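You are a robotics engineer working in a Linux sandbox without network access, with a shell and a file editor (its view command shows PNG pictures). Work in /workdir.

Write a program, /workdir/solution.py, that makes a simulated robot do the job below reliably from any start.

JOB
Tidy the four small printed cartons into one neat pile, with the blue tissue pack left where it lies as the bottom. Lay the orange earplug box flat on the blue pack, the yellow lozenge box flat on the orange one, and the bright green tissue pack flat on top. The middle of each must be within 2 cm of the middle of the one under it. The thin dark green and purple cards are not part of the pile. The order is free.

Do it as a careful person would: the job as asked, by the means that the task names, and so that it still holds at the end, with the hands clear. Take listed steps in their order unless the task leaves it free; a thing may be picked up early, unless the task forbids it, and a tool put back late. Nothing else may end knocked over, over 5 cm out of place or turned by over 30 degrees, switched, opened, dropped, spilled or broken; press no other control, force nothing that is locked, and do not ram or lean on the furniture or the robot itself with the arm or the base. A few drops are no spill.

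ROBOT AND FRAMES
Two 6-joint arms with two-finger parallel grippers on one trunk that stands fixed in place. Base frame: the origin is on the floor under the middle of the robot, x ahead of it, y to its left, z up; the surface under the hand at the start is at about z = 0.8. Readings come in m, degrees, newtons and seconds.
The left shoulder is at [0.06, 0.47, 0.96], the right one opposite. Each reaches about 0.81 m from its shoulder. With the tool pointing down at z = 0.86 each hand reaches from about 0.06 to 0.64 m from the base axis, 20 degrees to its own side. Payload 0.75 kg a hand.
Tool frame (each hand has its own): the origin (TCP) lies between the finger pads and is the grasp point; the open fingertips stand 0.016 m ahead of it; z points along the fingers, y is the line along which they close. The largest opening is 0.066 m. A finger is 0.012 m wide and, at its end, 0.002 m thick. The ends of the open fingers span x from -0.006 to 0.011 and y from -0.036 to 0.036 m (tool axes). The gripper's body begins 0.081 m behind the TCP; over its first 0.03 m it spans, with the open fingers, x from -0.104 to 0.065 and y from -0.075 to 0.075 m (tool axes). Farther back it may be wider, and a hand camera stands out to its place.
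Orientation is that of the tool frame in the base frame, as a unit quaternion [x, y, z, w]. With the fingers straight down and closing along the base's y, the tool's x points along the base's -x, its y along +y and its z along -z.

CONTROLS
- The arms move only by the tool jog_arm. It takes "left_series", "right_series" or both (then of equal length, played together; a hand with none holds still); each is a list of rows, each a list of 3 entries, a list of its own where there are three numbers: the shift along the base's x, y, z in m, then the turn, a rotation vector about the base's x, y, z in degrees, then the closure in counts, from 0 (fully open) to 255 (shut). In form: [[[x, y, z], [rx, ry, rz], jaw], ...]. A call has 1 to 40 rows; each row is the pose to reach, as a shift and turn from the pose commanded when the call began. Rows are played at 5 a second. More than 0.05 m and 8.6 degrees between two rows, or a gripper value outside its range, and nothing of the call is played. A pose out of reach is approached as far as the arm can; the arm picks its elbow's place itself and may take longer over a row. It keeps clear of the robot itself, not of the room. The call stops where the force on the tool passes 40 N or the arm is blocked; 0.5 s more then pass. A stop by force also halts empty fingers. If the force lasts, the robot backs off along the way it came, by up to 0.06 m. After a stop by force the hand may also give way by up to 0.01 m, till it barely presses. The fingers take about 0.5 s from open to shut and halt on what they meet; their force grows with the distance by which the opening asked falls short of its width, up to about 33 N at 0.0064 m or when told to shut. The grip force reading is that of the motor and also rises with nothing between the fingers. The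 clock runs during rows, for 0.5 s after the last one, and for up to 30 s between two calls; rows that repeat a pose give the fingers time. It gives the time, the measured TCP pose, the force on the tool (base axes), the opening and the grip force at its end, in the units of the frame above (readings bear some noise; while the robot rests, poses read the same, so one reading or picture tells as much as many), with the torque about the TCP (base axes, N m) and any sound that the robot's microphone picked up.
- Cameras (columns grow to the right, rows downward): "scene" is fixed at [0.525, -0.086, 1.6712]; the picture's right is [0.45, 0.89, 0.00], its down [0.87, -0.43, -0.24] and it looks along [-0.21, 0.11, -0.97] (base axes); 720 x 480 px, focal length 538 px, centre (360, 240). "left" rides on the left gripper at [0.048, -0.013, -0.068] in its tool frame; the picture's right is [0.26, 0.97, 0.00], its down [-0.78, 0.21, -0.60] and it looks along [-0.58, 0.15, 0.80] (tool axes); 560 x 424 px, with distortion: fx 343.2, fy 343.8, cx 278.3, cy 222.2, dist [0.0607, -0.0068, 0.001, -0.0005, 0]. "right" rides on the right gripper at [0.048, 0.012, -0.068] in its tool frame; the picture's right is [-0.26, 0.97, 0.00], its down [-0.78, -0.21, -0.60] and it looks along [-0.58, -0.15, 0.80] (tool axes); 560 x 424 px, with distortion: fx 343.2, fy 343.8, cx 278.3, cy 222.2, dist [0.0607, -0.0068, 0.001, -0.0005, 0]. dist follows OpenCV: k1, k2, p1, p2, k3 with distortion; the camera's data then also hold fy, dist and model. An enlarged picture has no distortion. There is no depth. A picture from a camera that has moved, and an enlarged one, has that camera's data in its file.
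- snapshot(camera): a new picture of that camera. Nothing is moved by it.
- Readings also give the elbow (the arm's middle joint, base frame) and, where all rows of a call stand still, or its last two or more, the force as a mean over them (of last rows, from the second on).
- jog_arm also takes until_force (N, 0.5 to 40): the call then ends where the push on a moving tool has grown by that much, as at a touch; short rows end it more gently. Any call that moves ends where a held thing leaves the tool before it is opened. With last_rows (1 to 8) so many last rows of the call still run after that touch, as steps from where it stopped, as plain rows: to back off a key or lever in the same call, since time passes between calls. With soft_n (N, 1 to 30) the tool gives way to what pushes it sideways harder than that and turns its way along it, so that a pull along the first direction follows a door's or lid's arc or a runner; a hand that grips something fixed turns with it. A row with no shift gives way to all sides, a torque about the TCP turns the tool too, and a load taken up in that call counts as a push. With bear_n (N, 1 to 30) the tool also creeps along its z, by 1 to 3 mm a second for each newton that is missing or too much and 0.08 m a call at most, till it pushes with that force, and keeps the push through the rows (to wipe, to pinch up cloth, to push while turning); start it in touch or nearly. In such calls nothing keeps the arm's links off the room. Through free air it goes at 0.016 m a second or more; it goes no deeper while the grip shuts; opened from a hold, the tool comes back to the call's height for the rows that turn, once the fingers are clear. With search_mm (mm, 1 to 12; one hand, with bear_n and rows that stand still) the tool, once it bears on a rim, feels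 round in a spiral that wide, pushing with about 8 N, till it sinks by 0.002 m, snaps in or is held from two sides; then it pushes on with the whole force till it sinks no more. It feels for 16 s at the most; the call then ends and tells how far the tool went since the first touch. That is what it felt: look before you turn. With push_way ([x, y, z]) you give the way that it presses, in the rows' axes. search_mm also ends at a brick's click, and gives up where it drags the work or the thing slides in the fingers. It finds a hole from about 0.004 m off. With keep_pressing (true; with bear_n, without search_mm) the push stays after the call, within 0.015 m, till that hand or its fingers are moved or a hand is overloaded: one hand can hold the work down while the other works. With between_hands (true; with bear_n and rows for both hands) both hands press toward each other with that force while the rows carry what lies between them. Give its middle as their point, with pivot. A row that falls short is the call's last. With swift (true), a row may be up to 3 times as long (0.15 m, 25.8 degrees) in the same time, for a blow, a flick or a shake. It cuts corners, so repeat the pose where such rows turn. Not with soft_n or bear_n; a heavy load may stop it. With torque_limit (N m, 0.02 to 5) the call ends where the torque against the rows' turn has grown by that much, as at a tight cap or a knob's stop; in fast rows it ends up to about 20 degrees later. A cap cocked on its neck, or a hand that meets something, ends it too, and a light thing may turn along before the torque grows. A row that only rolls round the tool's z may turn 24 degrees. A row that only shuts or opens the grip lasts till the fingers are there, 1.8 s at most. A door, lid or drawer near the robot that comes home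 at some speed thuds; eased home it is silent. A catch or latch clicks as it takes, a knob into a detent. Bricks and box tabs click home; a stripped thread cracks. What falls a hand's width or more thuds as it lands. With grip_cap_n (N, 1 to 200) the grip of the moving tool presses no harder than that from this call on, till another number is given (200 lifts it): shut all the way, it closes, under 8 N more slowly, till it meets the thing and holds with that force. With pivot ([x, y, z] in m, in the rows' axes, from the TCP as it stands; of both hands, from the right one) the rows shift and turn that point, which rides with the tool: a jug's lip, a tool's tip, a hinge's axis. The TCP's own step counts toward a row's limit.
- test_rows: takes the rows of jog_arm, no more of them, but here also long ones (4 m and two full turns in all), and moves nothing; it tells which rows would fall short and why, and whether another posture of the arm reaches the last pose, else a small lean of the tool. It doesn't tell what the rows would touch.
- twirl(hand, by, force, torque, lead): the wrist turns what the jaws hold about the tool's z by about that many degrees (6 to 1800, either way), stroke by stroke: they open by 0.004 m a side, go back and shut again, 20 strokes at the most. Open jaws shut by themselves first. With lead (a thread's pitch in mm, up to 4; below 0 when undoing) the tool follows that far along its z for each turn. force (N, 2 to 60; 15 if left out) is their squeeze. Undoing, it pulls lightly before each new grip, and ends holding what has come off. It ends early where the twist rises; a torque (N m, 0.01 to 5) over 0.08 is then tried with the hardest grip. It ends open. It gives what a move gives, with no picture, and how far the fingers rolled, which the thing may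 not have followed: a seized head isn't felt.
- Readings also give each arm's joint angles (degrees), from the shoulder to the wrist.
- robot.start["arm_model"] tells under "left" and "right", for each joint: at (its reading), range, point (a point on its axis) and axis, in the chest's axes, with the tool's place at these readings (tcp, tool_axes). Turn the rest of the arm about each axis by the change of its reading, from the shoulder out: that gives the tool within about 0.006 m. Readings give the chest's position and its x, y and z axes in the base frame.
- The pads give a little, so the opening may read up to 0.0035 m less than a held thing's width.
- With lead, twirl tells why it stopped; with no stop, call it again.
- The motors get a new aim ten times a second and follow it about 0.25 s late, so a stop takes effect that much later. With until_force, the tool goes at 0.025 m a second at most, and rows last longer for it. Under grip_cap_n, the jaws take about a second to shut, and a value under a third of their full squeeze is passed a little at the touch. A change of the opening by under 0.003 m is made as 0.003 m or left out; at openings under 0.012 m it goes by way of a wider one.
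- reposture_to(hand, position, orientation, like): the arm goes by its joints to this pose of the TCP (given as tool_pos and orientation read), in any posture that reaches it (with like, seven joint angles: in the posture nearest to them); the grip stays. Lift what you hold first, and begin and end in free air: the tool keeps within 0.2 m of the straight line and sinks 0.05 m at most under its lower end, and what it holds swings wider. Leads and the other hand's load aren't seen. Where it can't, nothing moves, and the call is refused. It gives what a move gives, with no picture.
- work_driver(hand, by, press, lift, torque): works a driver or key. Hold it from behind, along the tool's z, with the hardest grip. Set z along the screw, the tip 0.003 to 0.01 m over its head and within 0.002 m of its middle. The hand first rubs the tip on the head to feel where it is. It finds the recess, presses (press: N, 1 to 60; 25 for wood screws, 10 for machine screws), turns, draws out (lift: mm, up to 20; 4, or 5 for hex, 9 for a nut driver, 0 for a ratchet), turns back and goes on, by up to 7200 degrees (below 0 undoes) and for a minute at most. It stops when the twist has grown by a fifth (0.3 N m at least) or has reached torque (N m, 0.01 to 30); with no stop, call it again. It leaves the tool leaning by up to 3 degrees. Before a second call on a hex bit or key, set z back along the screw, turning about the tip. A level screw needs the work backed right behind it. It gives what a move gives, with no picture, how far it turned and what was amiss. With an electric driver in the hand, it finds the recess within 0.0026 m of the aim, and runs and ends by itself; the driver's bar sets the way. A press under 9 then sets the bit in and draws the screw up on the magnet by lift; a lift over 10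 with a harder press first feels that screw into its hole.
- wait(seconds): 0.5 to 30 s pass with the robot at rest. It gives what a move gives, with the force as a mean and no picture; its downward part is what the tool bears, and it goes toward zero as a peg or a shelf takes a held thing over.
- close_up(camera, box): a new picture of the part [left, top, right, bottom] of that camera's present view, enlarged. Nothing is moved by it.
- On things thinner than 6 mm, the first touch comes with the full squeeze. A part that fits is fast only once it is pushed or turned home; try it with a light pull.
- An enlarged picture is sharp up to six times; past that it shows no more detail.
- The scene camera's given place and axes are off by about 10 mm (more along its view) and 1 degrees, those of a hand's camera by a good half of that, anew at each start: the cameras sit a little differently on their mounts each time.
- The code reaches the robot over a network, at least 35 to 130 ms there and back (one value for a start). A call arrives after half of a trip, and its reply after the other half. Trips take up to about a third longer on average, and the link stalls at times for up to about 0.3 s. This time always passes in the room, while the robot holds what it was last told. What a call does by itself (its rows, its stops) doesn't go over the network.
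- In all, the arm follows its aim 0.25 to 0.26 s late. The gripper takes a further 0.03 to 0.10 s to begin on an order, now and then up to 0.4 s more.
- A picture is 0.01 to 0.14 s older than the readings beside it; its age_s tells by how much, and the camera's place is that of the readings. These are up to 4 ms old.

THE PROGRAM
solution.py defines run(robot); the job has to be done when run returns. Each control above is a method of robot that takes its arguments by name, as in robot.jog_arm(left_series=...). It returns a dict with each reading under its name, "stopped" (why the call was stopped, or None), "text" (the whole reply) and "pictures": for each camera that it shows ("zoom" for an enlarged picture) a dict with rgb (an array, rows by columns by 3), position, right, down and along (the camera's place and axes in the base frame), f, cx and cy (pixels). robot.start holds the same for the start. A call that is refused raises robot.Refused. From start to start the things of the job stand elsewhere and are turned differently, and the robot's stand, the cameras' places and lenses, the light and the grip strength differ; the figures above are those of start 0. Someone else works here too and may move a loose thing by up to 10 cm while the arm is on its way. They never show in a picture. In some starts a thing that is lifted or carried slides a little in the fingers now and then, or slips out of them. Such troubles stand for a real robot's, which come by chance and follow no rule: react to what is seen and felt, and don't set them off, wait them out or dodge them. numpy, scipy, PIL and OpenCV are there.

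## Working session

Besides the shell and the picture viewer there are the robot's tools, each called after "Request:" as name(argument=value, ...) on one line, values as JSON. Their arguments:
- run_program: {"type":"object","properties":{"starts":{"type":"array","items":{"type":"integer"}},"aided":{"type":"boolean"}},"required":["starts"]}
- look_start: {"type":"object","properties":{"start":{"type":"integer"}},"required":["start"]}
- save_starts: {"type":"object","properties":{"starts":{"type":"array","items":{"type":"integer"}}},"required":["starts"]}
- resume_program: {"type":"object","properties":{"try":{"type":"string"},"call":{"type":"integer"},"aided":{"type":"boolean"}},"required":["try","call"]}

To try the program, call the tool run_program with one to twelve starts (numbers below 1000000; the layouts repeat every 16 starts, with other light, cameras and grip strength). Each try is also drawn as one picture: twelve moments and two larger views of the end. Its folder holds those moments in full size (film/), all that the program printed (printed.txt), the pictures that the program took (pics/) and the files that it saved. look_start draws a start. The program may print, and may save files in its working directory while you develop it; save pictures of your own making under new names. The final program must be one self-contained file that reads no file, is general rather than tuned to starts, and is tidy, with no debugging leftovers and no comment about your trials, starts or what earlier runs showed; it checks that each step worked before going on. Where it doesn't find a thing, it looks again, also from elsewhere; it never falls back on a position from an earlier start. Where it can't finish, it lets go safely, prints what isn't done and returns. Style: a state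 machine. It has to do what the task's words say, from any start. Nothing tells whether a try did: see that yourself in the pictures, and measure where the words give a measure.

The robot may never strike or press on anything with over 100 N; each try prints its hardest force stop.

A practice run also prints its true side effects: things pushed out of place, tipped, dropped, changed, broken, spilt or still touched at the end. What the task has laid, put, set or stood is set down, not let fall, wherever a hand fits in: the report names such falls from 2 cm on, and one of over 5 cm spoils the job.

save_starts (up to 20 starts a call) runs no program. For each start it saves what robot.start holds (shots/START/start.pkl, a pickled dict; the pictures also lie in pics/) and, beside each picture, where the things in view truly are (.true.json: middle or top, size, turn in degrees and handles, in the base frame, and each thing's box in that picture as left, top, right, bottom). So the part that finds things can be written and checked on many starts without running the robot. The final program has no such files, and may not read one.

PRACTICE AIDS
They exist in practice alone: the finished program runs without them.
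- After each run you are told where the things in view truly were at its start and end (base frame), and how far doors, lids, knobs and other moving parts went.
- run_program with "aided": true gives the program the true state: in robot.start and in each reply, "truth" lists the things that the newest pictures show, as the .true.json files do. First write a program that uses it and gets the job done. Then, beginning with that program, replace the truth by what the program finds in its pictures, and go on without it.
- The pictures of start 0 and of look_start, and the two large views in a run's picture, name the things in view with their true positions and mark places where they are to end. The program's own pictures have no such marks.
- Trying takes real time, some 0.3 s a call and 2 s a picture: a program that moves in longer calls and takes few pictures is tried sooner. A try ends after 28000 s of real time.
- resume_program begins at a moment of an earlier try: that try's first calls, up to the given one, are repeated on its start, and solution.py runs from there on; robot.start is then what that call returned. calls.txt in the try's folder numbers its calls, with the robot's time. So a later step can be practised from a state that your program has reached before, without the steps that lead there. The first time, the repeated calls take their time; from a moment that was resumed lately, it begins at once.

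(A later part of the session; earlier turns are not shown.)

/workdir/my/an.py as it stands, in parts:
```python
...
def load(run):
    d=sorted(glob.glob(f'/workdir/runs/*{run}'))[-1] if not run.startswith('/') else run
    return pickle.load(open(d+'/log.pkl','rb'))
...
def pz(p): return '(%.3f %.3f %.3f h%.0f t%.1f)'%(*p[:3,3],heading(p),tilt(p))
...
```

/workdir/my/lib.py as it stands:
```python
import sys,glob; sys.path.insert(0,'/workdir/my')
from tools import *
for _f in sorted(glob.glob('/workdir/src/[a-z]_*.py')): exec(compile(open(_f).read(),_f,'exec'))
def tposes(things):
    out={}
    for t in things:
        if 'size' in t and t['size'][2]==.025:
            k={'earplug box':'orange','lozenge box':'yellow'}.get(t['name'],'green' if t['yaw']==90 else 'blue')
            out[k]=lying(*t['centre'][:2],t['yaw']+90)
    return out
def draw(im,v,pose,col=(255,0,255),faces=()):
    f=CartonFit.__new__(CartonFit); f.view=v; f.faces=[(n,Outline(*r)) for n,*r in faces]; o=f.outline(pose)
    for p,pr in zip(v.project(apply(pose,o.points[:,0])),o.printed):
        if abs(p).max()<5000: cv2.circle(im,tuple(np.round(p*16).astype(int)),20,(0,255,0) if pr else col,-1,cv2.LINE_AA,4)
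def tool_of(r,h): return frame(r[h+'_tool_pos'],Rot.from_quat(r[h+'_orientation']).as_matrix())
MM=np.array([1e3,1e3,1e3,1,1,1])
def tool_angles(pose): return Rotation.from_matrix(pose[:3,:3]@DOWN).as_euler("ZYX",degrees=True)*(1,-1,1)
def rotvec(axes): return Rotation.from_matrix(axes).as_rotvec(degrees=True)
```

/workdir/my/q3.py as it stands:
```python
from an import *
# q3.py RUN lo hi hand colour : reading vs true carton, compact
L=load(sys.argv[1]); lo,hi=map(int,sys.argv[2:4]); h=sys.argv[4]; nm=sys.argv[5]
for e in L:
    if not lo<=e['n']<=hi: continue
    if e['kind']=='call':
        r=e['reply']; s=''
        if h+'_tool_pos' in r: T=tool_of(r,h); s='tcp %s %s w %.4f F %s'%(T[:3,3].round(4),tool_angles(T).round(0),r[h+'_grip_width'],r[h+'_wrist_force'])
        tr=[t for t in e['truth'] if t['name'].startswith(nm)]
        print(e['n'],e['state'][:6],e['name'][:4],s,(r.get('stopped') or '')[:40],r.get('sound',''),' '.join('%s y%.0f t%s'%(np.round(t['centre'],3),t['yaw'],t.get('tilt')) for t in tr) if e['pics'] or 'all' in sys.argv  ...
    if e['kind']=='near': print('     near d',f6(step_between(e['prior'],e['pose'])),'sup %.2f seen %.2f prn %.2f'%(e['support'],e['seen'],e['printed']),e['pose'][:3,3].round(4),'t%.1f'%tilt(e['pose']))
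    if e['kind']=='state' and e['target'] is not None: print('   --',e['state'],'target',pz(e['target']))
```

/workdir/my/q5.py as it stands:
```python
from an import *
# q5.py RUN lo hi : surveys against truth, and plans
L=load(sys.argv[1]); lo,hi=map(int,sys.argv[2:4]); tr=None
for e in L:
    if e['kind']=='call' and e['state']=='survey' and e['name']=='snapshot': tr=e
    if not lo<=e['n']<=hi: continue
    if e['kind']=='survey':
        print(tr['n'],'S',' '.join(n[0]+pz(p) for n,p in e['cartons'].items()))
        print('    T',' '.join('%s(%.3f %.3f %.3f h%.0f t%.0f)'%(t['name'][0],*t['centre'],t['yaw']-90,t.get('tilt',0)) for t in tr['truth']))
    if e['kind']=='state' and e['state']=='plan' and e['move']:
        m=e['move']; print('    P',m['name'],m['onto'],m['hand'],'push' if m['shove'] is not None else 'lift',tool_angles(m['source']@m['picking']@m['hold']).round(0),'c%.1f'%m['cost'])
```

Request:
run_program(starts=[210,211,218,219,221,224,222,217], aided=true)

```text
start 210: the program ran to its end; ended at 693 s after 447 calls; force stops 0; side effects: none; picture: runs/023_start210/film.png
truly, at the start (base frame, m): earplug box middle [0.346, -0.192, 0.812], turned 90.0 degrees; tissue pack middle [0.48, -0.014, 0.812], turned -1.0 degrees; lozenge box middle [0.34, 0.169, 0.812], turned 90.0 degrees; tissue pack middle [0.371, -0.109, 0.812], turned 90.0 degrees; arcade game left button middle [0.335, -0.369, 0.882], slid to -0.0 (shut 0.0, open 0.003); calculator minus key middle [0.323, 0.279, 0.824], slid to -0.0 (shut 0.0, open 0.002); calculator times key middle [0.355, 0.279, 0.824], slid to -0.0 (shut 0.0, open 0.002); calculator plus key middle [0.291, 0.279, 0.824], slid to -0.0 (shut 0.0, open 0.002); calculator divide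 key middle [0.387, 0.279, 0.824], slid to -0.0 (shut 0.0, open 0.002); arcade game right button middle [0.335, -0.414, 0.882], slid to -0.0 (shut 0.0, open 0.003); calculator three key middle [0.323, 0.313, 0.824], slid to -0.0 (shut 0.0, open 0.002); calculator six key middle [0.355, 0.313, 0.824], slid to -0.0 (shut 0.0, open 0.002); arcade game middle [0.425, -0.469, 1.013], turned -90.0 degrees; calculator equals key middle [0.291, 0.313, 0.824], slid to -0.0 (shut 0.0, open 0.002); calculator nine key middle [0.387, 0.313, 0.824], slid to -0.0 (shut 0.0, open 0.002); calculator middle [0.37, 0.33, 0.811], turned -90.0 degrees
truly, at the end (base frame, m): earplug box middle [0.482, -0.017, 0.837], turned 179.0 degrees; tissue pack middle [0.483, -0.016, 0.812], turned -1.0 degrees; lozenge box middle [0.483, -0.018, 0.862], turned 179.0 degrees; tissue pack middle [0.48, -0.016, 0.887], turned -1.0 degrees; calculator plus key middle [0.291, 0.279, 0.824], slid to -0.0 (shut 0.0, open 0.002); calculator equals key middle [0.291, 0.313, 0.824], slid to -0.0 (shut 0.0, open 0.002); calculator zero key middle [0.291, 0.347, 0.824], slid to -0.0 (shut 0.0, open 0.002); arcade game left button middle [0.335, -0.369, 0.882], slid to -0.0 (shut 0.0, open 0.003); calculator clear key middle [0.291, 0.381, 0.824], slid to -0.0 (shut 0.0, open 0.002); calculator minus key middle [0.323, 0.279, 0.824], slid to -0.0 (shut 0.0, open 0.002); calculator three key middle [0.323, 0.313, 0.824], slid to -0.0 (shut 0.0, open 0.002); arcade game right button middle [0.335, -0.414, 0.882], slid to -0.0 (shut 0.0, open 0.003); calculator two key middle [0.323, 0.347, 0.824], slid to -0.0 (shut 0.0, open 0.002); calculator one key middle [0.323, 0.381, 0.824], slid to -0.0 (shut 0.0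, open 0.002); calculator times key middle [0.355, 0.279, 0.824], slid to -0.0 (shut 0.0, open 0.002); calculator six key middle [0.355, 0.313, 0.824], slid to -0.0 (shut 0.0, open 0.002)
truly, parts that move: arcade game left button slides from 0 (shut) to 3 (open) mm: -0 at the start, -0 to -0 on the way, -0 at the end; calculator minus key slides from 0 (shut) to 2 (open) mm: -0 at the start, -0 to -0 on the way, -0 at the end; calculator times key slides from 0 (shut) to 2 (open) mm: -0 at the start, -0 to -0 on the way, -0 at the end; calculator plus key slides from 0 (shut) to 2 (open) mm: -0 at the start, -0 to -0 on the way, -0 at the end; calculator divide key slides from 0 (shut) to 2 (open) mm: -0 at the start, -0 to -0 on the way, -0 at the end; arcade game right button slides from 0 (shut) to 3 (open) mm: -0 at the start, -0 to -0 on the way, -0 at the end; calculator three key slides from 0 (shut) to 2 (open) mm: -0 at the start, -0 to -0 on the way, -0 at the end; calculator six key slides from 0 (shut) to 2 (open) mm: -0 at the start, -0 to -0 on the way, -0 at the end
sabotage orange [ 0.    -0.034]
SET_DOWN: the orange carton isn't between the fingers
sabotage yellow [-0.037 -0.033]
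SET_DOWN: the yellow carton isn't between the fingers
sabotage green [0.    0.035]
SET_DOWN: the green carton isn't between the fingers
The pile is complete; its cartons lie 4, 2, 3 mm off each other's middles.

start 211: the program ran to its end; ended at 494 s after 371 calls; force stops 0; side effects: none; picture: runs/023_start211/film.png
truly, at the start (base frame, m): earplug box middle [0.471, -0.255, 0.812], turned 90.0 degrees; tissue pack middle [0.416, -0.005, 0.812], turned -165.0 degrees; lozenge box middle [0.316, 0.143, 0.812], turned 90.0 degrees; tissue pack middle [0.301, -0.09, 0.812], turned 90.0 degrees; calculator times key middle [0.355, 0.229, 0.824], slid to -0.0 (shut 0.0, open 0.002); calculator minus key middle [0.323, 0.229, 0.824], slid to -0.0 (shut 0.0, open 0.002); calculator divide key middle [0.387, 0.229, 0.824], slid to -0.0 (shut 0.0, open 0.002); calculator plus key middle [0.291, 0.229, 0.824], slid to -0.0 (shut 0.0, open 0.002); arcade game left button middle [0.335, -0.419, 0.882], slid to -0.0 (shut 0.0, open 0.003); calculator six key middle [0.355, 0.263, 0.824], slid to -0.0 (shut 0.0, open 0.002); calculator three key middle [0.323, 0.263, 0.824], slid to -0.0 (shut 0.0, open 0.002); calculator nine key middle [0.387, 0.263, 0.824], slid to -0.0 (shut 0.0, open 0.002); calculator equals key middle [0.291, 0.263, 0.824], slid to -0.0 (shut 0.0, open 0.002); calculator middle [0.37, 0.28, 0.811], turned -90.0 degrees; arcade game right button middle [0.335, -0.464, 0.882], slid to -0.0 (shut 0.0, open 0.003); calculator five key middle [0.355, 0.297, 0.824], slid to -0.0 (shut 0.0, open 0.002)
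truly, at the end (base frame, m): earplug box middle [0.418, -0.004, 0.837], turned -164.0 degrees; tissue pack middle [0.417, -0.004, 0.812], turned -165.0 degrees; lozenge box middle [0.419, -0.003, 0.862], turned -164.0 degrees; tissue pack middle [0.418, -0.004, 0.887], turned -164.0 degrees; calculator equals key middle [0.291, 0.263, 0.824], slid to -0.0 (shut 0.0, open 0.002); calculator zero key middle [0.291, 0.297, 0.824], slid to -0.0 (shut 0.0, open 0.002); calculator plus key middle [0.291, 0.229, 0.824], slid to -0.0 (shut 0.0, open 0.002); calculator clear key middle [0.291, 0.331, 0.824], slid to -0.0 (shut 0.0, open 0.002); calculator three key middle [0.323, 0.263, 0.824], slid to -0.0 (shut 0.0, open 0.002); calculator two key middle [0.323, 0.297, 0.824], slid to -0.0 (shut 0.0, open 0.002); calculator minus key middle [0.323, 0.229, 0.824], slid to -0.0 (shut 0.0, open 0.002); calculator one key middle [0.323, 0.331, 0.824], slid to -0.0 (shut 0.0, open 0.002); calculator six key middle [0.355, 0.263, 0.824], slid to -0.0 (shut 0.0, open 0.002); calculator five key middle [0.355, 0.297, 0.824], slid to -0.0 (shut 0.0, open 0.002); calculator times key middle [0.355, 0.229, 0.824], slid to -0.0 (shut 0.0, open 0.002); calculator four key middle [0.355, 0.331, 0.824], slid to -0.0 (shut 0.0, open 0.002)
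truly, parts that move: calculator times key slides from 0 (shut) to 2 (open) mm: -0 at the start, -0 to -0 on the way, -0 at the end; calculator minus key slides from 0 (shut) to 2 (open) mm: -0 at the start, -0 to -0 on the way, -0 at the end; calculator divide key slides from 0 (shut) to 2 (open) mm: -0 at the start, -0 to -0 on the way, -0 at the end; calculator plus key slides from 0 (shut) to 2 (open) mm: -0 at the start, -0 to -0 on the way, -0 at the end; arcade game left button slides from 0 (shut) to 3 (open) mm: -0 at the start, -0 to -0 on the way, -0 at the end; calculator six key slides from 0 (shut) to 2 (open) mm: -0 at the start, -0 to -0 on the way, -0 at the end; calculator three key slides from 0 (shut) to 2 (open) mm: -0 at the start, -0 to -0 on the way, -0 at the end; calculator nine key slides from 0 (shut) to 2 (open) mm: -0 at the start, -0 to -0 on the way, -0 at the end
sabotage orange [ 0.059 -0.   ]
SET_DOWN: the orange carton isn't between the fingers
sabotage yellow [-0.    -0.035]
SET_DOWN: the yellow carton isn't between the fingers
sabotage green [-0.039  0.022]
SET_DOWN: the green carton isn't between the fingers
The pile is complete; its cartons lie 1, 1, 1 mm off each other's middles.

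start 218: the program ran to its end; ended at 523 s after 384 calls; force stops 0; side effects: none; picture: runs/023_start218/film.png
truly, at the start (base frame, m): earplug box middle [0.415, -0.107, 0.812], turned 90.0 degrees; tissue pack middle [0.479, 0.009, 0.812], turned -163.0 degrees; lozenge box middle [0.27, 0.112, 0.812], turned 90.0 degrees; tissue pack middle [0.363, -0.175, 0.812], turned 90.0 degrees; calculator minus key middle [0.323, 0.279, 0.824], slid to -0.0 (shut 0.0, open 0.002); calculator times key middle [0.355, 0.279, 0.824], slid to -0.0 (shut 0.0, open 0.002); calculator plus key middle [0.291, 0.279, 0.824], slid to -0.0 (shut 0.0, open 0.002); calculator divide key middle [0.387, 0.279, 0.824], slid to -0.0 (shut 0.0, open 0.002); calculator three key middle [0.323, 0.313, 0.824], slid to -0.0 (shut 0.0, open 0.002); calculator six key middle [0.355, 0.313, 0.824], slid to -0.0 (shut 0.0, open 0.002); calculator equals key middle [0.291, 0.313, 0.824], slid to -0.0 (shut 0.0, open 0.002); calculator nine key middle [0.387, 0.313, 0.824], slid to -0.0 (shut 0.0, open 0.002); calculator middle [0.37, 0.33, 0.811], turned -90.0 degrees; arcade game left button middle [0.335, -0.37, 0.882], slid to -0.0 (shut 0.0, open 0.003); calculator five key middle [0.355, 0.347, 0.824], slid to -0.0 (shut 0.0, open 0.002); calculator zero key middle [0.291, 0.347, 0.824], slid to -0.0 (shut 0.0, open 0.002)
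truly, at the end (base frame, m): earplug box middle [0.485, 0.008, 0.837], turned 17.0 degrees; tissue pack middle [0.486, 0.007, 0.812], turned -162.0 degrees; lozenge box middle [0.489, 0.009, 0.862], turned 17.0 degrees; tissue pack middle [0.487, 0.01, 0.887], turned 17.0 degrees; calculator plus key middle [0.291, 0.279, 0.824], slid to -0.0 (shut 0.0, open 0.002); calculator equals key middle [0.291, 0.313, 0.824], slid to -0.0 (shut 0.0, open 0.002); calculator zero key middle [0.291, 0.347, 0.824], slid to -0.0 (shut 0.0, open 0.002); calculator clear key middle [0.291, 0.381, 0.824], slid to -0.0 (shut 0.0, open 0.002); calculator minus key middle [0.323, 0.279, 0.824], slid to -0.0 (shut 0.0, open 0.002); calculator three key middle [0.323, 0.313, 0.824], slid to -0.0 (shut 0.0, open 0.002); calculator two key middle [0.323, 0.347, 0.824], slid to -0.0 (shut 0.0, open 0.002); calculator one key middle [0.323, 0.381, 0.824], slid to -0.0 (shut 0.0, open 0.002); arcade game left button middle [0.335, -0.37, 0.882], slid to -0.0 (shut 0.0, open 0.003); calculator times key middle [0.355, 0.279, 0.824], slid to -0.0 (shut 0.0, open 0.002); calculator six key middle [0.355, 0.313, 0.824], slid to -0.0 (shut 0.0, open 0.002); calculator five key middle [0.355, 0.347, 0.824], slid to -0.0 (shut 0.0, open 0.002)
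truly, parts that move: calculator minus key slides from 0 (shut) to 2 (open) mm: -0 at the start, -0 to -0 on the way, -0 at the end; calculator times key slides from 0 (shut) to 2 (open) mm: -0 at the start, -0 to -0 on the way, -0 at the end; calculator plus key slides from 0 (shut) to 2 (open) mm: -0 at the start, -0 to -0 on the way, -0 at the end; calculator divide key slides from 0 (shut) to 2 (open) mm: -0 at the start, -0 to -0 on the way, -0 at the end; calculator three key slides from 0 (shut) to 2 (open) mm: -0 at the start, -0 to -0 on the way, -0 at the end; calculator six key slides from 0 (shut) to 2 (open) mm: -0 at the start, -0 to -0 on the way, -0 at the end; calculator equals key slides from 0 (shut) to 2 (open) mm: -0 at the start, -0 to -0 on the way, -0 at the end; calculator nine key slides from 0 (shut) to 2 (open) mm: -0 at the start, -0 to -0 on the way, -0 at the end
sabotage orange [ 0.032 -0.023]
SET_DOWN: the orange carton isn't between the fingers
CARRY: the left arm was stopped: stopped in row 8 (left hand): the held thing left the tool; the commanded pose is now the measured one
sabotage yellow [ 0.038 -0.02 ]
SET_DOWN: the yellow carton isn't between the fingers
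CARRY: the left arm was stopped: stopped in row 5 (left hand): the held thing left the tool; the commanded pose is now the measured one
APPROACH: the yellow carton isn't seen where it lay
sabotage green [-0.     0.035]
SET_DOWN: the green carton isn't between the fingers
The pile is complete; its cartons lie 1, 10, 2 mm off each other's middles.

start 219: the program ran to its end; ended at 424 s after 314 calls; force stops 0; side effects: none; picture: runs/023_start219/film.png
truly, at the start (base frame, m): earplug box middle [0.43, 0.017, 0.812], turned 90.0 degrees; tissue pack middle [0.428, 0.099, 0.812], turned 103.0 degrees; lozenge box middle [0.254, 0.249, 0.812], turned 90.0 degrees; tissue pack middle [0.265, 0.077, 0.812], turned 90.0 degrees; calculator times key middle [0.355, 0.329, 0.824], slid to -0.0 (shut 0.0, open 0.002); calculator divide key middle [0.387, 0.329, 0.824], slid to -0.0 (shut 0.0, open 0.002); calculator minus key middle [0.323, 0.329, 0.824], slid to -0.0 (shut 0.0, open 0.002); calculator plus key middle [0.291, 0.329, 0.824], slid to -0.0 (shut 0.0, open 0.002); calculator six key middle [0.355, 0.363, 0.824], slid to -0.0 (shut 0.0, open 0.002); calculator nine key middle [0.387, 0.363, 0.824], slid to -0.0 (shut 0.0, open 0.002); calculator three key middle [0.323, 0.363, 0.824], slid to -0.0 (shut 0.0, open 0.002); calculator equals key middle [0.291, 0.363, 0.824], slid to -0.0 (shut 0.0, open 0.002); calculator five key middle [0.355, 0.397, 0.824], slid to -0.0 (shut 0.0, open 0.002); calculator middle [0.37, 0.38, 0.811], turned -90.0 degrees; calculator eight key middle [0.387, 0.397, 0.824], slid to -0.0 (shut 0.0, open 0.002); calculator two key middle [0.323, 0.397, 0.824], slid to -0.0 (shut 0.0, open 0.002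)
truly, at the end (base frame, m): earplug box middle [0.426, 0.097, 0.837], turned 101.0 degrees; tissue pack middle [0.429, 0.098, 0.812], turned 102.0 degrees; lozenge box middle [0.422, 0.099, 0.862], turned -80.0 degrees; tissue pack middle [0.419, 0.101, 0.887], turned -80.0 degrees; calculator plus key middle [0.291, 0.329, 0.824], slid to -0.0 (shut 0.0, open 0.002); calculator equals key middle [0.291, 0.363, 0.824], slid to -0.0 (shut 0.0, open 0.002); arcade game left button middle [0.335, -0.32, 0.882], slid to -0.0 (shut 0.0, open 0.003); arcade game right button middle [0.335, -0.365, 0.882], slid to -0.0 (shut 0.0, open 0.003); calculator zero key middle [0.291, 0.397, 0.824], slid to -0.0 (shut 0.0, open 0.002); calculator minus key middle [0.323, 0.329, 0.824], slid to -0.0 (shut 0.0, open 0.002); calculator three key middle [0.323, 0.363, 0.824], slid to -0.0 (shut 0.0, open 0.002); calculator clear key middle [0.291, 0.431, 0.824], slid to -0.0 (shut 0.0, open 0.002); calculator two key middle [0.323, 0.397, 0.824], slid to -0.0 (shut 0.0, open 0.002); arcade game start button middle [0.335, -0.44, 0.882], slid to -0.0 (shut 0.0, open 0.003); arcade game switch middle [0.27, -0.52, 0.837], turned to -0.0 degrees (shut 0.0, open 50.0); calculator times key middle [0.355, 0.329, 0.824], slid to -0.0 (shut 0.0, open 0.002)
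truly, parts that move: calculator times key slides from 0 (shut) to 2 (open) mm: -0 at the start, -0 to -0 on the way, -0 at the end; calculator divide key slides from 0 (shut) to 2 (open) mm: -0 at the start, -0 to -0 on the way, -0 at the end; calculator minus key slides from 0 (shut) to 2 (open) mm: -0 at the start, -0 to -0 on the way, -0 at the end; calculator plus key slides from 0 (shut) to 2 (open) mm: -0 at the start, -0 to -0 on the way, -0 at the end; calculator six key slides from 0 (shut) to 2 (open) mm: -0 at the start, -0 to -0 on the way, -0 at the end; calculator nine key slides from 0 (shut) to 2 (open) mm: -0 at the start, -0 to -0 on the way, -0 at the end; calculator three key slides from 0 (shut) to 2 (open) mm: -0 at the start, -0 to -0 on the way, -0 at the end; calculator equals key slides from 0 (shut) to 2 (open) mm: -0 at the start, -0 to -0 on the way, -0 at the end
sabotage orange [0.036 0.029]
SET_DOWN: the orange carton isn't between the fingers
sabotage yellow [-0.    -0.041]
SET_DOWN: the yellow carton isn't between the fingers
sabotage green [-0.    -0.039]
SET_DOWN: the green carton isn't between the fingers
The pile is complete; its cartons lie 5, 3, 3 mm off each other's middles.

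start 221: the program ran to its end; ended at 513 s after 391 calls; force stops 0; side effects: none; picture: runs/023_start221/film.png
truly, at the start (base frame, m): earplug box middle [0.497, -0.192, 0.812], turned 90.0 degrees; tissue pack middle [0.493, -0.014, 0.812], turned 176.0 degrees; lozenge box middle [0.397, 0.061, 0.812], turned 90.0 degrees; tissue pack middle [0.361, -0.05, 0.812], turned 90.0 degrees; calculator divide key middle [0.387, 0.229, 0.824], slid to -0.0 (shut 0.0, open 0.002); calculator times key middle [0.355, 0.229, 0.824], slid to -0.0 (shut 0.0, open 0.002); calculator minus key middle [0.323, 0.229, 0.824], slid to -0.0 (shut 0.0, open 0.002); calculator nine key middle [0.387, 0.263, 0.824], slid to -0.0 (shut 0.0, open 0.002); calculator six key middle [0.355, 0.263, 0.824], slid to -0.0 (shut 0.0, open 0.002); calculator plus key middle [0.291, 0.229, 0.824], slid to -0.0 (shut 0.0, open 0.002); calculator three key middle [0.323, 0.263, 0.824], slid to -0.0 (shut 0.0, open 0.002); calculator middle [0.37, 0.28, 0.811], turned -90.0 degrees; calculator eight key middle [0.387, 0.297, 0.824], slid to -0.0 (shut 0.0, open 0.002); calculator equals key middle [0.291, 0.263, 0.824], slid to -0.0 (shut 0.0, open 0.002); calculator five key middle [0.355, 0.297, 0.824], slid to -0.0 (shut 0.0, open 0.002); calculator two key middle [0.323, 0.297, 0.824], slid to -0.0 (shut 0.0, open 0.002)
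truly, at the end (base frame, m): earplug box middle [0.498, -0.011, 0.837], turned 180.0 degrees; tissue pack middle [0.497, -0.013, 0.812], turned 179.0 degrees; lozenge box middle [0.499, -0.012, 0.862], turned 180.0 degrees; tissue pack middle [0.498, -0.011, 0.887], turned 180.0 degrees; calculator equals key middle [0.291, 0.263, 0.824], slid to -0.0 (shut 0.0, open 0.002); calculator plus key middle [0.291, 0.229, 0.824], slid to -0.0 (shut 0.0, open 0.002); calculator zero key middle [0.291, 0.297, 0.824], slid to -0.0 (shut 0.0, open 0.002); calculator clear key middle [0.291, 0.331, 0.824], slid to -0.0 (shut 0.0, open 0.002); calculator three key middle [0.323, 0.263, 0.824], slid to -0.0 (shut 0.0, open 0.002); calculator minus key middle [0.323, 0.229, 0.824], slid to -0.0 (shut 0.0, open 0.002); calculator two key middle [0.323, 0.297, 0.824], slid to -0.0 (shut 0.0, open 0.002); calculator one key middle [0.323, 0.331, 0.824], slid to -0.0 (shut 0.0, open 0.002); calculator six key middle [0.355, 0.263, 0.824], slid to -0.0 (shut 0.0, open 0.002); arcade game left button middle [0.335, -0.42, 0.882], slid to -0.0 (shut 0.0, open 0.003); calculator times key middle [0.355, 0.229, 0.824], slid to -0.0 (shut 0.0, open 0.002); calculator five key middle [0.355, 0.297, 0.824], slid to -0.0 (shut 0.0, open 0.002)
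truly, parts that move: calculator divide key slides from 0 (shut) to 2 (open) mm: -0 at the start, -0 to -0 on the way, -0 at the end; calculator times key slides from 0 (shut) to 2 (open) mm: -0 at the start, -0 to -0 on the way, -0 at the end; calculator minus key slides from 0 (shut) to 2 (open) mm: -0 at the start, -0 to -0 on the way, -0 at the end; calculator nine key slides from 0 (shut) to 2 (open) mm: -0 at the start, -0 to -0 on the way, -0 at the end; calculator six key slides from 0 (shut) to 2 (open) mm: -0 at the start, -0 to -0 on the way, -0 at the end; calculator plus key slides from 0 (shut) to 2 (open) mm: -0 at the start, -0 to -0 on the way, -0 at the end; calculator three key slides from 0 (shut) to 2 (open) mm: -0 at the start, -0 to -0 on the way, -0 at the end; calculator eight key slides from 0 (shut) to 2 (open) mm: -0 at the start, -0 to -0 on the way, -0 at the end
sabotage orange [-0.041  0.035]
SET_DOWN: the orange carton isn't between the fingers
APPROACH: the fingers don't get down beside the orange carton
sabotage yellow [ 0.041 -0.027]
SET_DOWN: the yellow carton isn't between the fingers
sabotage green [0.06 0.  ]
SET_DOWN: the green carton isn't between the fingers
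The pile is complete; its cartons lie 3, 2, 1 mm off each other's middles.

start 224: the program ran to its end; ended at 767 s after 628 calls; force stops 0; side effects: none; picture: runs/023_start224/film.png
truly, at the start (base frame, m): earplug box middle [0.58, -0.063, 0.812], turned 90.0 degrees; tissue pack middle [0.47, 0.032, 0.812], turned -69.0 degrees; lozenge box middle [0.423, 0.115, 0.812], turned 90.0 degrees; tissue pack middle [0.393, -0.072, 0.812], turned 90.0 degrees; calculator plus key middle [0.341, 0.279, 0.824], slid to -0.0 (shut 0.0, open 0.002); calculator minus key middle [0.373, 0.279, 0.824], slid to -0.0 (shut 0.0, open 0.002); calculator times key middle [0.405, 0.279, 0.824], slid to -0.0 (shut 0.0, open 0.002); calculator equals key middle [0.341, 0.313, 0.824], slid to -0.0 (shut 0.0, open 0.002); calculator three key middle [0.373, 0.313, 0.824], slid to -0.0 (shut 0.0, open 0.002); calculator divide key middle [0.437, 0.279, 0.824], slid to -0.0 (shut 0.0, open 0.002); arcade game fire button middle [0.385, -0.565, 0.882], slid to -0.0 (shut 0.0, open 0.003); calculator zero key middle [0.341, 0.347, 0.824], slid to -0.0 (shut 0.0, open 0.002); calculator two key middle [0.373, 0.347, 0.824], slid to -0.0 (shut 0.0, open 0.002); calculator middle [0.42, 0.33, 0.811], turned -90.0 degrees; arcade game switch middle [0.32, -0.57, 0.837], turned to -0.0 degrees (shut 0.0, open 50.0); calculator clear key middle [0.341, 0.381, 0.824], slid to -0.0 (shut 0.0, open 0.002)
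truly, at the end (base frame, m): earplug box middle [0.477, 0.035, 0.837], turned 112.0 degrees; tissue pack middle [0.479, 0.032, 0.812], turned -69.0 degrees; lozenge box middle [0.478, 0.036, 0.862], turned 112.0 degrees; tissue pack middle [0.478, 0.035, 0.887], turned -68.0 degrees; calculator plus key middle [0.341, 0.279, 0.824], slid to -0.0 (shut 0.0, open 0.002); calculator equals key middle [0.341, 0.313, 0.824], slid to -0.0 (shut 0.0, open 0.002); calculator zero key middle [0.341, 0.347, 0.824], slid to -0.0 (shut 0.0, open 0.002); calculator clear key middle [0.341, 0.381, 0.824], slid to -0.0 (shut 0.0, open 0.002); calculator minus key middle [0.373, 0.279, 0.824], slid to -0.0 (shut 0.0, open 0.002); calculator three key middle [0.373, 0.313, 0.824], slid to -0.0 (shut 0.0, open 0.002); calculator two key middle [0.373, 0.347, 0.824], slid to -0.0 (shut 0.0, open 0.002); calculator one key middle [0.373, 0.381, 0.824], slid to -0.0 (shut 0.0, open 0.002); arcade game left button middle [0.385, -0.37, 0.882], slid to -0.0 (shut 0.0, open 0.003); calculator times key middle [0.405, 0.279, 0.824], slid to -0.0 (shut 0.0, open 0.002); calculator six key middle [0.405, 0.313, 0.824], slid to -0.0 (shut 0.0, open 0.002); arcade game right button middle [0.385, -0.415, 0.882], slid to -0.0 (shut 0.0, open 0.003)
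truly, parts that move: calculator plus key slides from 0 (shut) to 2 (open) mm: -0 at the start, -0 to -0 on the way, -0 at the end; calculator minus key slides from 0 (shut) to 2 (open) mm: -0 at the start, -0 to -0 on the way, -0 at the end; calculator times key slides from 0 (shut) to 2 (open) mm: -0 at the start, -0 to -0 on the way, -0 at the end; calculator equals key slides from 0 (shut) to 2 (open) mm: -0 at the start, -0 to -0 on the way, -0 at the end; calculator three key slides from 0 (shut) to 2 (open) mm: -0 at the start, -0 to -0 on the way, -0 at the end; calculator divide key slides from 0 (shut) to 2 (open) mm: -0 at the start, -0 to -0 on the way, -0 at the end; arcade game fire button slides from 0 (shut) to 3 (open) mm: -0 at the start, -0 to -0 on the way, -0 at the end; calculator zero key slides from 0 (shut) to 2 (open) mm: -0 at the start, -0 to -0 on the way, -0 at the end
sabotage orange [0.    0.035]
SET_DOWN: the orange carton isn't between the fingers
APPROACH: the orange carton is seen 73 mm from where it lay
sabotage yellow [0.043 0.023]
SET_DOWN: the yellow carton isn't between the fingers
sabotage green [-0.    -0.041]
SET_DOWN: the green carton isn't between the fingers
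The pile is complete; its cartons lie 4, 1, 1 mm off each other's middles.

start 222: the program ran to its end; ended at 531 s after 388 calls; force stops 0; side effects: none; picture: runs/023_start222/film.png
truly, at the start (base frame, m): earplug box middle [0.29, -0.138, 0.812], turned 90.0 degrees; tissue pack middle [0.513, 0.075, 0.812], turned -25.0 degrees; lozenge box middle [0.284, 0.183, 0.812], turned 90.0 degrees; tissue pack middle [0.365, 0.034, 0.812], turned 90.0 degrees; calculator minus key middle [0.323, 0.329, 0.824], slid to -0.0 (shut 0.0, open 0.002); calculator plus key middle [0.291, 0.329, 0.824], slid to -0.0 (shut 0.0, open 0.002); calculator times key middle [0.355, 0.329, 0.824], slid to -0.0 (shut 0.0, open 0.002); arcade game left button middle [0.335, -0.32, 0.882], slid to -0.0 (shut 0.0, open 0.003); calculator divide key middle [0.387, 0.329, 0.824], slid to -0.0 (shut 0.0, open 0.002); calculator three key middle [0.323, 0.363, 0.824], slid to -0.0 (shut 0.0, open 0.002); calculator equals key middle [0.291, 0.363, 0.824], slid to -0.0 (shut 0.0, open 0.002); calculator six key middle [0.355, 0.363, 0.824], slid to -0.0 (shut 0.0, open 0.002); calculator nine key middle [0.387, 0.363, 0.824], slid to -0.0 (shut 0.0, open 0.002); arcade game right button middle [0.335, -0.365, 0.882], slid to -0.0 (shut 0.0, open 0.003); calculator two key middle [0.323, 0.397, 0.824], slid to -0.0 (shut 0.0, open 0.002); calculator middle [0.37, 0.38, 0.811], turned -90.0 degrees
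truly, at the end (base frame, m): earplug box middle [0.51, 0.077, 0.837], turned 155.0 degrees; tissue pack middle [0.513, 0.075, 0.812], turned -26.0 degrees; lozenge box middle [0.514, 0.076, 0.862], turned 153.0 degrees; tissue pack middle [0.512, 0.077, 0.887], turned -27.0 degrees; calculator plus key middle [0.291, 0.329, 0.824], slid to -0.0 (shut 0.0, open 0.002); calculator equals key middle [0.291, 0.363, 0.824], slid to -0.0 (shut 0.0, open 0.002); arcade game left button middle [0.335, -0.32, 0.882], slid to -0.0 (shut 0.0, open 0.003); calculator zero key middle [0.291, 0.397, 0.824], slid to -0.0 (shut 0.0, open 0.002); calculator minus key middle [0.323, 0.329, 0.824], slid to -0.0 (shut 0.0, open 0.002); arcade game right button middle [0.335, -0.365, 0.882], slid to -0.0 (shut 0.0, open 0.003); calculator clear key middle [0.291, 0.431, 0.824], slid to -0.0 (shut 0.0, open 0.002); calculator three key middle [0.323, 0.363, 0.824], slid to -0.0 (shut 0.0, open 0.002); calculator two key middle [0.323, 0.397, 0.824], slid to -0.0 (shut 0.0, open 0.002); calculator times key middle [0.355, 0.329, 0.824], slid to -0.0 (shut 0.0, open 0.002); arcade game start button middle [0.335, -0.44, 0.882], slid to -0.0 (shut 0.0, open 0.003); calculator one key middle [0.323, 0.431, 0.824], slid to -0.0 (shut 0.0, open 0.002)
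truly, parts that move: calculator minus key slides from 0 (shut) to 2 (open) mm: -0 at the start, -0 to -0 on the way, -0 at the end; calculator plus key slides from 0 (shut) to 2 (open) mm: -0 at the start, -0 to -0 on the way, -0 at the end; calculator times key slides from 0 (shut) to 2 (open) mm: -0 at the start, -0 to -0 on the way, -0 at the end; arcade game left button slides from 0 (shut) to 3 (open) mm: -0 at the start, -0 to -0 on the way, -0 at the end; calculator divide key slides from 0 (shut) to 2 (open) mm: -0 at the start, -0 to -0 on the way, -0 at the end; calculator three key slides from 0 (shut) to 2 (open) mm: -0 at the start, -0 to -0 on the way, -0 at the end; calculator equals key slides from 0 (shut) to 2 (open) mm: -0 at the start, -0 to -0 on the way, -0 at the end; calculator six key slides from 0 (shut) to 2 (open) mm: -0 at the start, -0 to -0 on the way, -0 at the end
sabotage orange [0.    0.037]
SET_DOWN: the orange carton isn't between the fingers
sabotage yellow [ 0.056 -0.   ]
SET_DOWN: the yellow carton isn't between the fingers
sabotage green [ 0.    -0.036]
SET_DOWN: the green carton isn't between the fingers
The pile is complete; its cartons lie 7, 3, 2 mm off each other's middles.

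start 217: the program ran to its end; ended at 565 s after 435 calls; force stops 0; side effects: none; picture: runs/023_start217/film.png
truly, at the start (base frame, m): earplug box middle [0.429, -0.111, 0.812], turned 90.0 degrees; tissue pack middle [0.481, 0.059, 0.812], turned 30.0 degrees; lozenge box middle [0.48, 0.205, 0.812], turned 90.0 degrees; tissue pack middle [0.292, 0.007, 0.812], turned 90.0 degrees; calculator minus key middle [0.323, 0.279, 0.824], slid to -0.0 (shut 0.0, open 0.002); calculator plus key middle [0.291, 0.279, 0.824], slid to -0.0 (shut 0.0, open 0.002); calculator times key middle [0.355, 0.279, 0.824], slid to -0.0 (shut 0.0, open 0.002); calculator divide key middle [0.387, 0.279, 0.824], slid to -0.0 (shut 0.0, open 0.002); calculator three key middle [0.323, 0.313, 0.824], slid to -0.0 (shut 0.0, open 0.002); calculator equals key middle [0.291, 0.313, 0.824], slid to -0.0 (shut 0.0, open 0.002); calculator six key middle [0.355, 0.313, 0.824], slid to -0.0 (shut 0.0, open 0.002); calculator nine key middle [0.387, 0.313, 0.824], slid to -0.0 (shut 0.0, open 0.002); calculator two key middle [0.323, 0.347, 0.824], slid to -0.0 (shut 0.0, open 0.002); calculator middle [0.37, 0.33, 0.811], turned -90.0 degrees; calculator zero key middle [0.291, 0.347, 0.824], slid to -0.0 (shut 0.0, open 0.002); calculator five key middle [0.355, 0.347, 0.824], slid to -0.0 (shut 0.0, open 0.002)
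truly, at the end (base frame, m): earplug box middle [0.486, 0.051, 0.837], turned 29.0 degrees; tissue pack middle [0.482, 0.056, 0.812], turned 31.0 degrees; lozenge box middle [0.485, 0.05, 0.862], turned -150.0 degrees; tissue pack middle [0.487, 0.052, 0.887], turned 30.0 degrees; calculator plus key middle [0.291, 0.279, 0.824], slid to -0.0 (shut 0.0, open 0.002); calculator equals key middle [0.291, 0.313, 0.824], slid to -0.0 (shut 0.0, open 0.002); calculator zero key middle [0.291, 0.347, 0.824], slid to -0.0 (shut 0.0, open 0.002); calculator minus key middle [0.323, 0.279, 0.824], slid to -0.0 (shut 0.0, open 0.002); calculator three key middle [0.323, 0.313, 0.824], slid to -0.0 (shut 0.0, open 0.002); calculator two key middle [0.323, 0.347, 0.824], slid to -0.0 (shut 0.0, open 0.002); calculator times key middle [0.355, 0.279, 0.824], slid to -0.0 (shut 0.0, open 0.002); calculator six key middle [0.355, 0.313, 0.824], slid to -0.0 (shut 0.0, open 0.002); calculator five key middle [0.355, 0.347, 0.824], slid to -0.0 (shut 0.0, open 0.002); calculator middle [0.37, 0.33, 0.811], turned -90.0 degrees; calculator divide key middle [0.387, 0.279, 0.824], slid to -0.0 (shut 0.0, open 0.002); calculator nine key middle [0.387, 0.313, 0.824], slid to -0.0 (shut 0.0, open 0.002)
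truly, parts that move: calculator minus key slides from 0 (shut) to 2 (open) mm: -0 at the start, -0 to -0 on the way, -0 at the end; calculator plus key slides from 0 (shut) to 2 (open) mm: -0 at the start, -0 to -0 on the way, -0 at the end; calculator times key slides from 0 (shut) to 2 (open) mm: -0 at the start, -0 to -0 on the way, -0 at the end; calculator divide key slides from 0 (shut) to 2 (open) mm: -0 at the start, -0 to -0 on the way, -0 at the end; calculator three key slides from 0 (shut) to 2 (open) mm: -0 at the start, -0 to -0 on the way, -0 at the end; calculator equals key slides from 0 (shut) to 2 (open) mm: -0 at the start, -0 to -0 on the way, -0 at the end; calculator six key slides from 0 (shut) to 2 (open) mm: -0 at the start, -0 to -0 on the way, -0 at the end; calculator nine key slides from 0 (shut) to 2 (open) mm: -0 at the start, -0 to -0 on the way, -0 at the end
sabotage orange [-0.059 -0.   ]
SET_DOWN: the orange carton isn't between the fingers
sabotage yellow [-0.058  0.   ]
SET_DOWN: the yellow carton isn't between the fingers
sabotage green [-0.059 -0.   ]
SET_DOWN: the green carton isn't between the fingers
The pile is complete; its cartons lie 4, 2, 3 mm off each other's middles.
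```

```bash
cd /workdir/my && python - <<'EOF'
from an import *
for run in ('023_start224','023_start210','023_start218'):
    L=load(run); print(run)
    for e in L:
        if e['kind']=='state' and e['state']=='plan' and e['move']:
            m=e['move']; print('  ',e['n'],m['name'],m['onto'],m['hand'][0],'push' if m['shove'] is not None else 'lift',pz(m['source']),'->',pz(m['target']),tool_angles(m['source']@m['picking']@m['hold']).round(0),'c%.1f'%m['cost'])
EOF
```

```text
023_start224
   39 orange blue r lift (0.584 -0.054 0.813 h0 t0.0) -> (0.473 0.042 0.838 h22 t0.0) [ 0. 40.  0.] c0.5
   74 orange None l lift (0.462 0.073 0.839 h21 t0.0) -> (0.555 0.180 0.812 h0 t0.0) [21. 20.  0.] c0.3
   121 orange blue l lift (0.553 0.182 0.813 h-177 t0.0) -> (0.473 0.041 0.838 h22 t0.0) [ 3. 35.  0.] c0.7
   139 orange blue l lift (0.589 0.126 0.813 h2 t0.0) -> (0.473 0.041 0.838 h22 t0.0) [ 2. 50.  0.] c1.1
   183 yellow orange l lift (0.426 0.125 0.813 h0 t0.0) -> (0.478 0.042 0.863 h22 t0.0) [ 0. 40.  0.] c0.9
   219 yellow orange l lift (0.606 0.096 0.813 h25 t0.0) -> (0.478 0.042 0.863 h21 t0.0) [ 31.  30. -12.] c5.6
   269 green yellow r lift (0.395 -0.064 0.813 h-180 t0.0) -> (0.479 0.042 0.888 h22 t0.0) [ 0. 40.  0.] c0.4
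   303 green yellow l lift (0.447 0.122 0.813 h24 t0.0) -> (0.479 0.042 0.888 h22 t0.0) [24. 40.  0.] c1.8
   352 green None r lift (0.478 0.039 0.888 h21 t0.0) -> (0.390 -0.060 0.812 h0 t0.0) [21. 35.  0.] c1.0
   397 yellow None r lift (0.496 0.052 0.863 h17 t0.0) -> (0.555 -0.060 0.812 h0 t0.0) [17. 40.  0.] c0.7
   448 orange None r lift (0.494 0.040 0.838 h23 t0.0) -> (0.390 0.120 0.812 h45 t0.0) [23. 35. -0.] c1.0
   496 orange blue r lift (0.382 0.126 0.813 h47 t0.0) -> (0.481 0.040 0.838 h21 t0.0) [47. 35.  0.] c0.8
   540 yellow orange r lift (0.552 -0.054 0.813 h2 t0.0) -> (0.479 0.043 0.863 h21 t0.0) [ 2. 35.  0.] c0.4
   583 green yellow r lift (0.382 -0.052 0.813 h-177 t0.0) -> (0.480 0.044 0.888 h22 t0.0) [ 3. 35.  0.] c0.9
023_start210
   38 orange blue r lift (0.353 -0.200 0.813 h180 t0.0) -> (0.489 -0.021 0.838 h89 t0.0) [-0. 30. -0.] c0.3
   73 orange None r push (0.429 -0.019 0.826 h88 t90.0) -> (0.390 -0.018 0.813 h88 t0.0) [88. 20.  0.] c0.1
   94 orange None l push (0.435 -0.017 0.813 h90 t0.0) -> (0.386 0.032 0.813 h90 t0.0) [-45.  20.   0.] c0.1
   115 orange blue l lift (0.392 0.038 0.813 h90 t0.0) -> (0.490 -0.021 0.838 h89 t0.0) [-90.  40.   0.] c0.4
   159 yellow orange l lift (0.348 0.163 0.813 h-0 t0.0) -> (0.488 -0.023 0.863 h90 t0.0) [-0. 40.  0.] c0.4
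   195 yellow None l push (0.425 0.016 0.826 h73 t90.0) -> (0.388 0.027 0.813 h73 t0.0) [-107.   20.    0.] c0.0
   216 yellow orange r lift (0.411 0.023 0.813 h68 t0.0) -> (0.490 -0.025 0.863 h89 t0.0) [68. 30. -0.] c0.3
   257 green yellow r lift (0.379 -0.117 0.813 h-0 t0.2) -> (0.491 -0.024 0.888 h89 t0.0) [-0. 35. -0.] c0.4
   295 green None r push (0.428 -0.018 0.826 h77 t89.9) -> (0.390 -0.009 0.813 h77 t0.1) [32. 20. -0.] c0.1
   318 green None l push (0.381 -0.010 0.826 h71 t90.0) -> (0.345 0.003 0.813 h71 t0.0) [-109.   20.    0.] c0.0
   339 green None l push (0.354 0.004 0.826 h70 t90.0) -> (0.318 0.017 0.813 h70 t0.0) [-110.   20.    0.] c0.0
   360 green None l push (0.325 0.018 0.826 h67 t90.0) -> (0.361 0.003 0.813 h67 t0.0) [-113.   20.    0.] c0.0
   381 green None l push (0.365 -0.007 0.826 h68 t89.9) -> (0.329 0.008 0.813 h68 t0.1) [-112.   20.    0.] c0.0
   405 green yellow l lift (0.351 -0.000 0.813 h66 t0.0) -> (0.491 -0.024 0.888 h89 t0.0) [-114.   40.    0.] c0.6
023_start218
   36 orange blue r lift (0.422 -0.116 0.813 h180 t0.0) -> (0.487 0.001 0.838 h107 t0.0) [-0. 35. -0.] c1.5
   75 orange None r push (0.446 -0.044 0.826 h107 t90.0) -> (0.409 -0.055 0.813 h107 t0.0) [107.  20.  -0.] c0.1
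   100 orange blue l lift (0.431 -0.049 0.813 h113 t0.0) -> (0.487 0.001 0.838 h107 t0.0) [-67.  30.   0.] c0.6
   141 yellow orange l lift (0.276 0.106 0.813 h180 t0.0) -> (0.485 0.002 0.863 h107 t0.0) [180.  30.   0.] c0.2
   169 yellow orange l lift (0.292 0.005 0.813 h25 t0.0) -> (0.485 0.002 0.863 h107 t0.0) [-155.   30.    0.] c0.7
   205 yellow orange l lift (0.576 0.058 0.813 h105 t0.0) -> (0.486 0.002 0.863 h107 t0.0) [-75.  55.   0.] c2.0
   233 yellow orange l lift (0.567 0.043 0.813 h113 t0.0) -> (0.486 0.002 0.863 h107 t0.0) [113. -30.  -0.] c1.1
   258 yellow orange l lift (0.548 0.107 0.813 h108 t0.0) -> (0.486 0.002 0.863 h107 t0.0) [108. -20.  -0.] c1.1
   307 green yellow r lift (0.370 -0.189 0.813 h-3 t0.0) -> (0.495 0.002 0.888 h108 t0.0) [-3. 40. -0.] c1.6
   342 green yellow l lift (0.401 -0.021 0.813 h104 t0.0) -> (0.496 0.003 0.888 h107 t0.0) [-76.  25.   0.] c0.5
```

```bash
cd /workdir/my && python q5.py 023_start224 260 500 | cut -c1-170; python q3.py 023_start210 328 333 left tis all | cut -c1-190 | grep -v near; python an.py 023_start224 pic 348 349 350 351 352
```

```text
265 S y(0.479 0.042 0.863 h22 t0.0) o(0.478 0.042 0.838 h21 t0.0) b(0.473 0.041 0.813 h22 t0.0) g(0.395 -0.064 0.813 h-180 t0.0)
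    T e(0.477 0.031 0.837 h21 t0) t(0.471 0.032 0.812 h-159 t0) l(0.476 0.032 0.862 h21 t180) t(0.393 -0.072 0.812 h0 t0)
    P green yellow right lift [ 0. 40.  0.] c0.4
299 S g(0.447 0.122 0.813 h24 t0.0) y(0.479 0.042 0.863 h22 t0.0) o(0.478 0.042 0.838 h21 t0.0) b(0.473 0.041 0.813 h22 t0.0)
    T 
    P green yellow left lift [24. 40.  0.] c1.8
348 S g(0.478 0.039 0.888 h21 t0.0) y(0.463 0.025 0.862 h21 t0.0) o(0.478 0.042 0.838 h21 t0.0) b(0.473 0.041 0.813 h22 t0.0)
    T e(0.490 0.031 0.837 h22 t0) t(0.479 0.031 0.812 h-159 t0) l(0.493 0.042 0.862 h17 t180) t(0.475 0.029 0.887 h-159 t180)
    P green None right lift [21. 35.  0.] c1.0
393 S g(0.382 -0.052 0.813 h-177 t0.0) y(0.496 0.052 0.863 h17 t0.0) o(0.494 0.040 0.838 h23 t0.0) b(0.473 0.041 0.813 h22 t0.0)
    T 
    P yellow None right lift [17. 40.  0.] c0.7
444 S y(0.552 -0.054 0.813 h2 t0.0) o(0.494 0.040 0.838 h23 t0.0) b(0.473 0.041 0.813 h22 t0.0) g(0.382 -0.052 0.813 h3 t0.0)
    T 
    P orange None right lift [23. 35. -0.] c1.0
492 S o(0.382 0.126 0.813 h47 t0.0) b(0.481 0.040 0.813 h21 t0.0) y(0.552 -0.054 0.813 h2 t0.0) g(0.382 -0.052 0.813 h-177 t0.0)
    T 
    P orange blue right lift [47. 35.  0.] c0.8
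328 push jog_ tcp [0.3461 0.0217 0.8622] [-119.   19.    7.] w 0.0245 F [13.1, -14.5, 7.5]   [ 0.483 -0.016  0.812] y-1 t0 [0.348 0.01  0.828] y-20 t102
329 push jog_ tcp [0.3398 0.0236 0.8871] [-118.   18.    6.] w 0.0244 F [0.2, -1.2, -9.2]   [ 0.483 -0.016  0.812] y-1 t0 [0.341 0.012 0.853] y-19 t101
   -- push target (0.345 0.003 0.813 h71 t0.0)
330 releas jog_ tcp [0.3408 0.0233 0.8889] [-118.   18.    6.] w 0.0660 F [3.9, -5.1, -7.6]   [ 0.483 -0.016  0.812] y-1 t0 [0.346 0.01  0.826] y-22 t90
331 releas jog_ tcp [0.3442 0.0402 0.935 ] [-118.   18.    6.] w 0.0660 F [3.2, -4.1, -7.1]   [ 0.483 -0.016  0.812] y-1 t0 [0.346 0.01  0.826] y-22 t90
332 releas jog_ tcp [0.3437 0.0412 0.9547] [-118.   18.    6.] w 0.0660 F [0.8, -1.9, -8.8]   [ 0.483 -0.016  0.812] y-1 t0 [0.346 0.01  0.826] y-22 t90
   -- release target (0.345 0.003 0.813 h71 t0.0)
333 park jog_ tcp [0.164  0.1659 0.9477] [-100.    5.   -6.] w 0.0660 F [6.5, -13.3, -1.2]   [ 0.483 -0.016  0.812] y-1 t0 [0.346 0.01  0.826] y-22 t90
```

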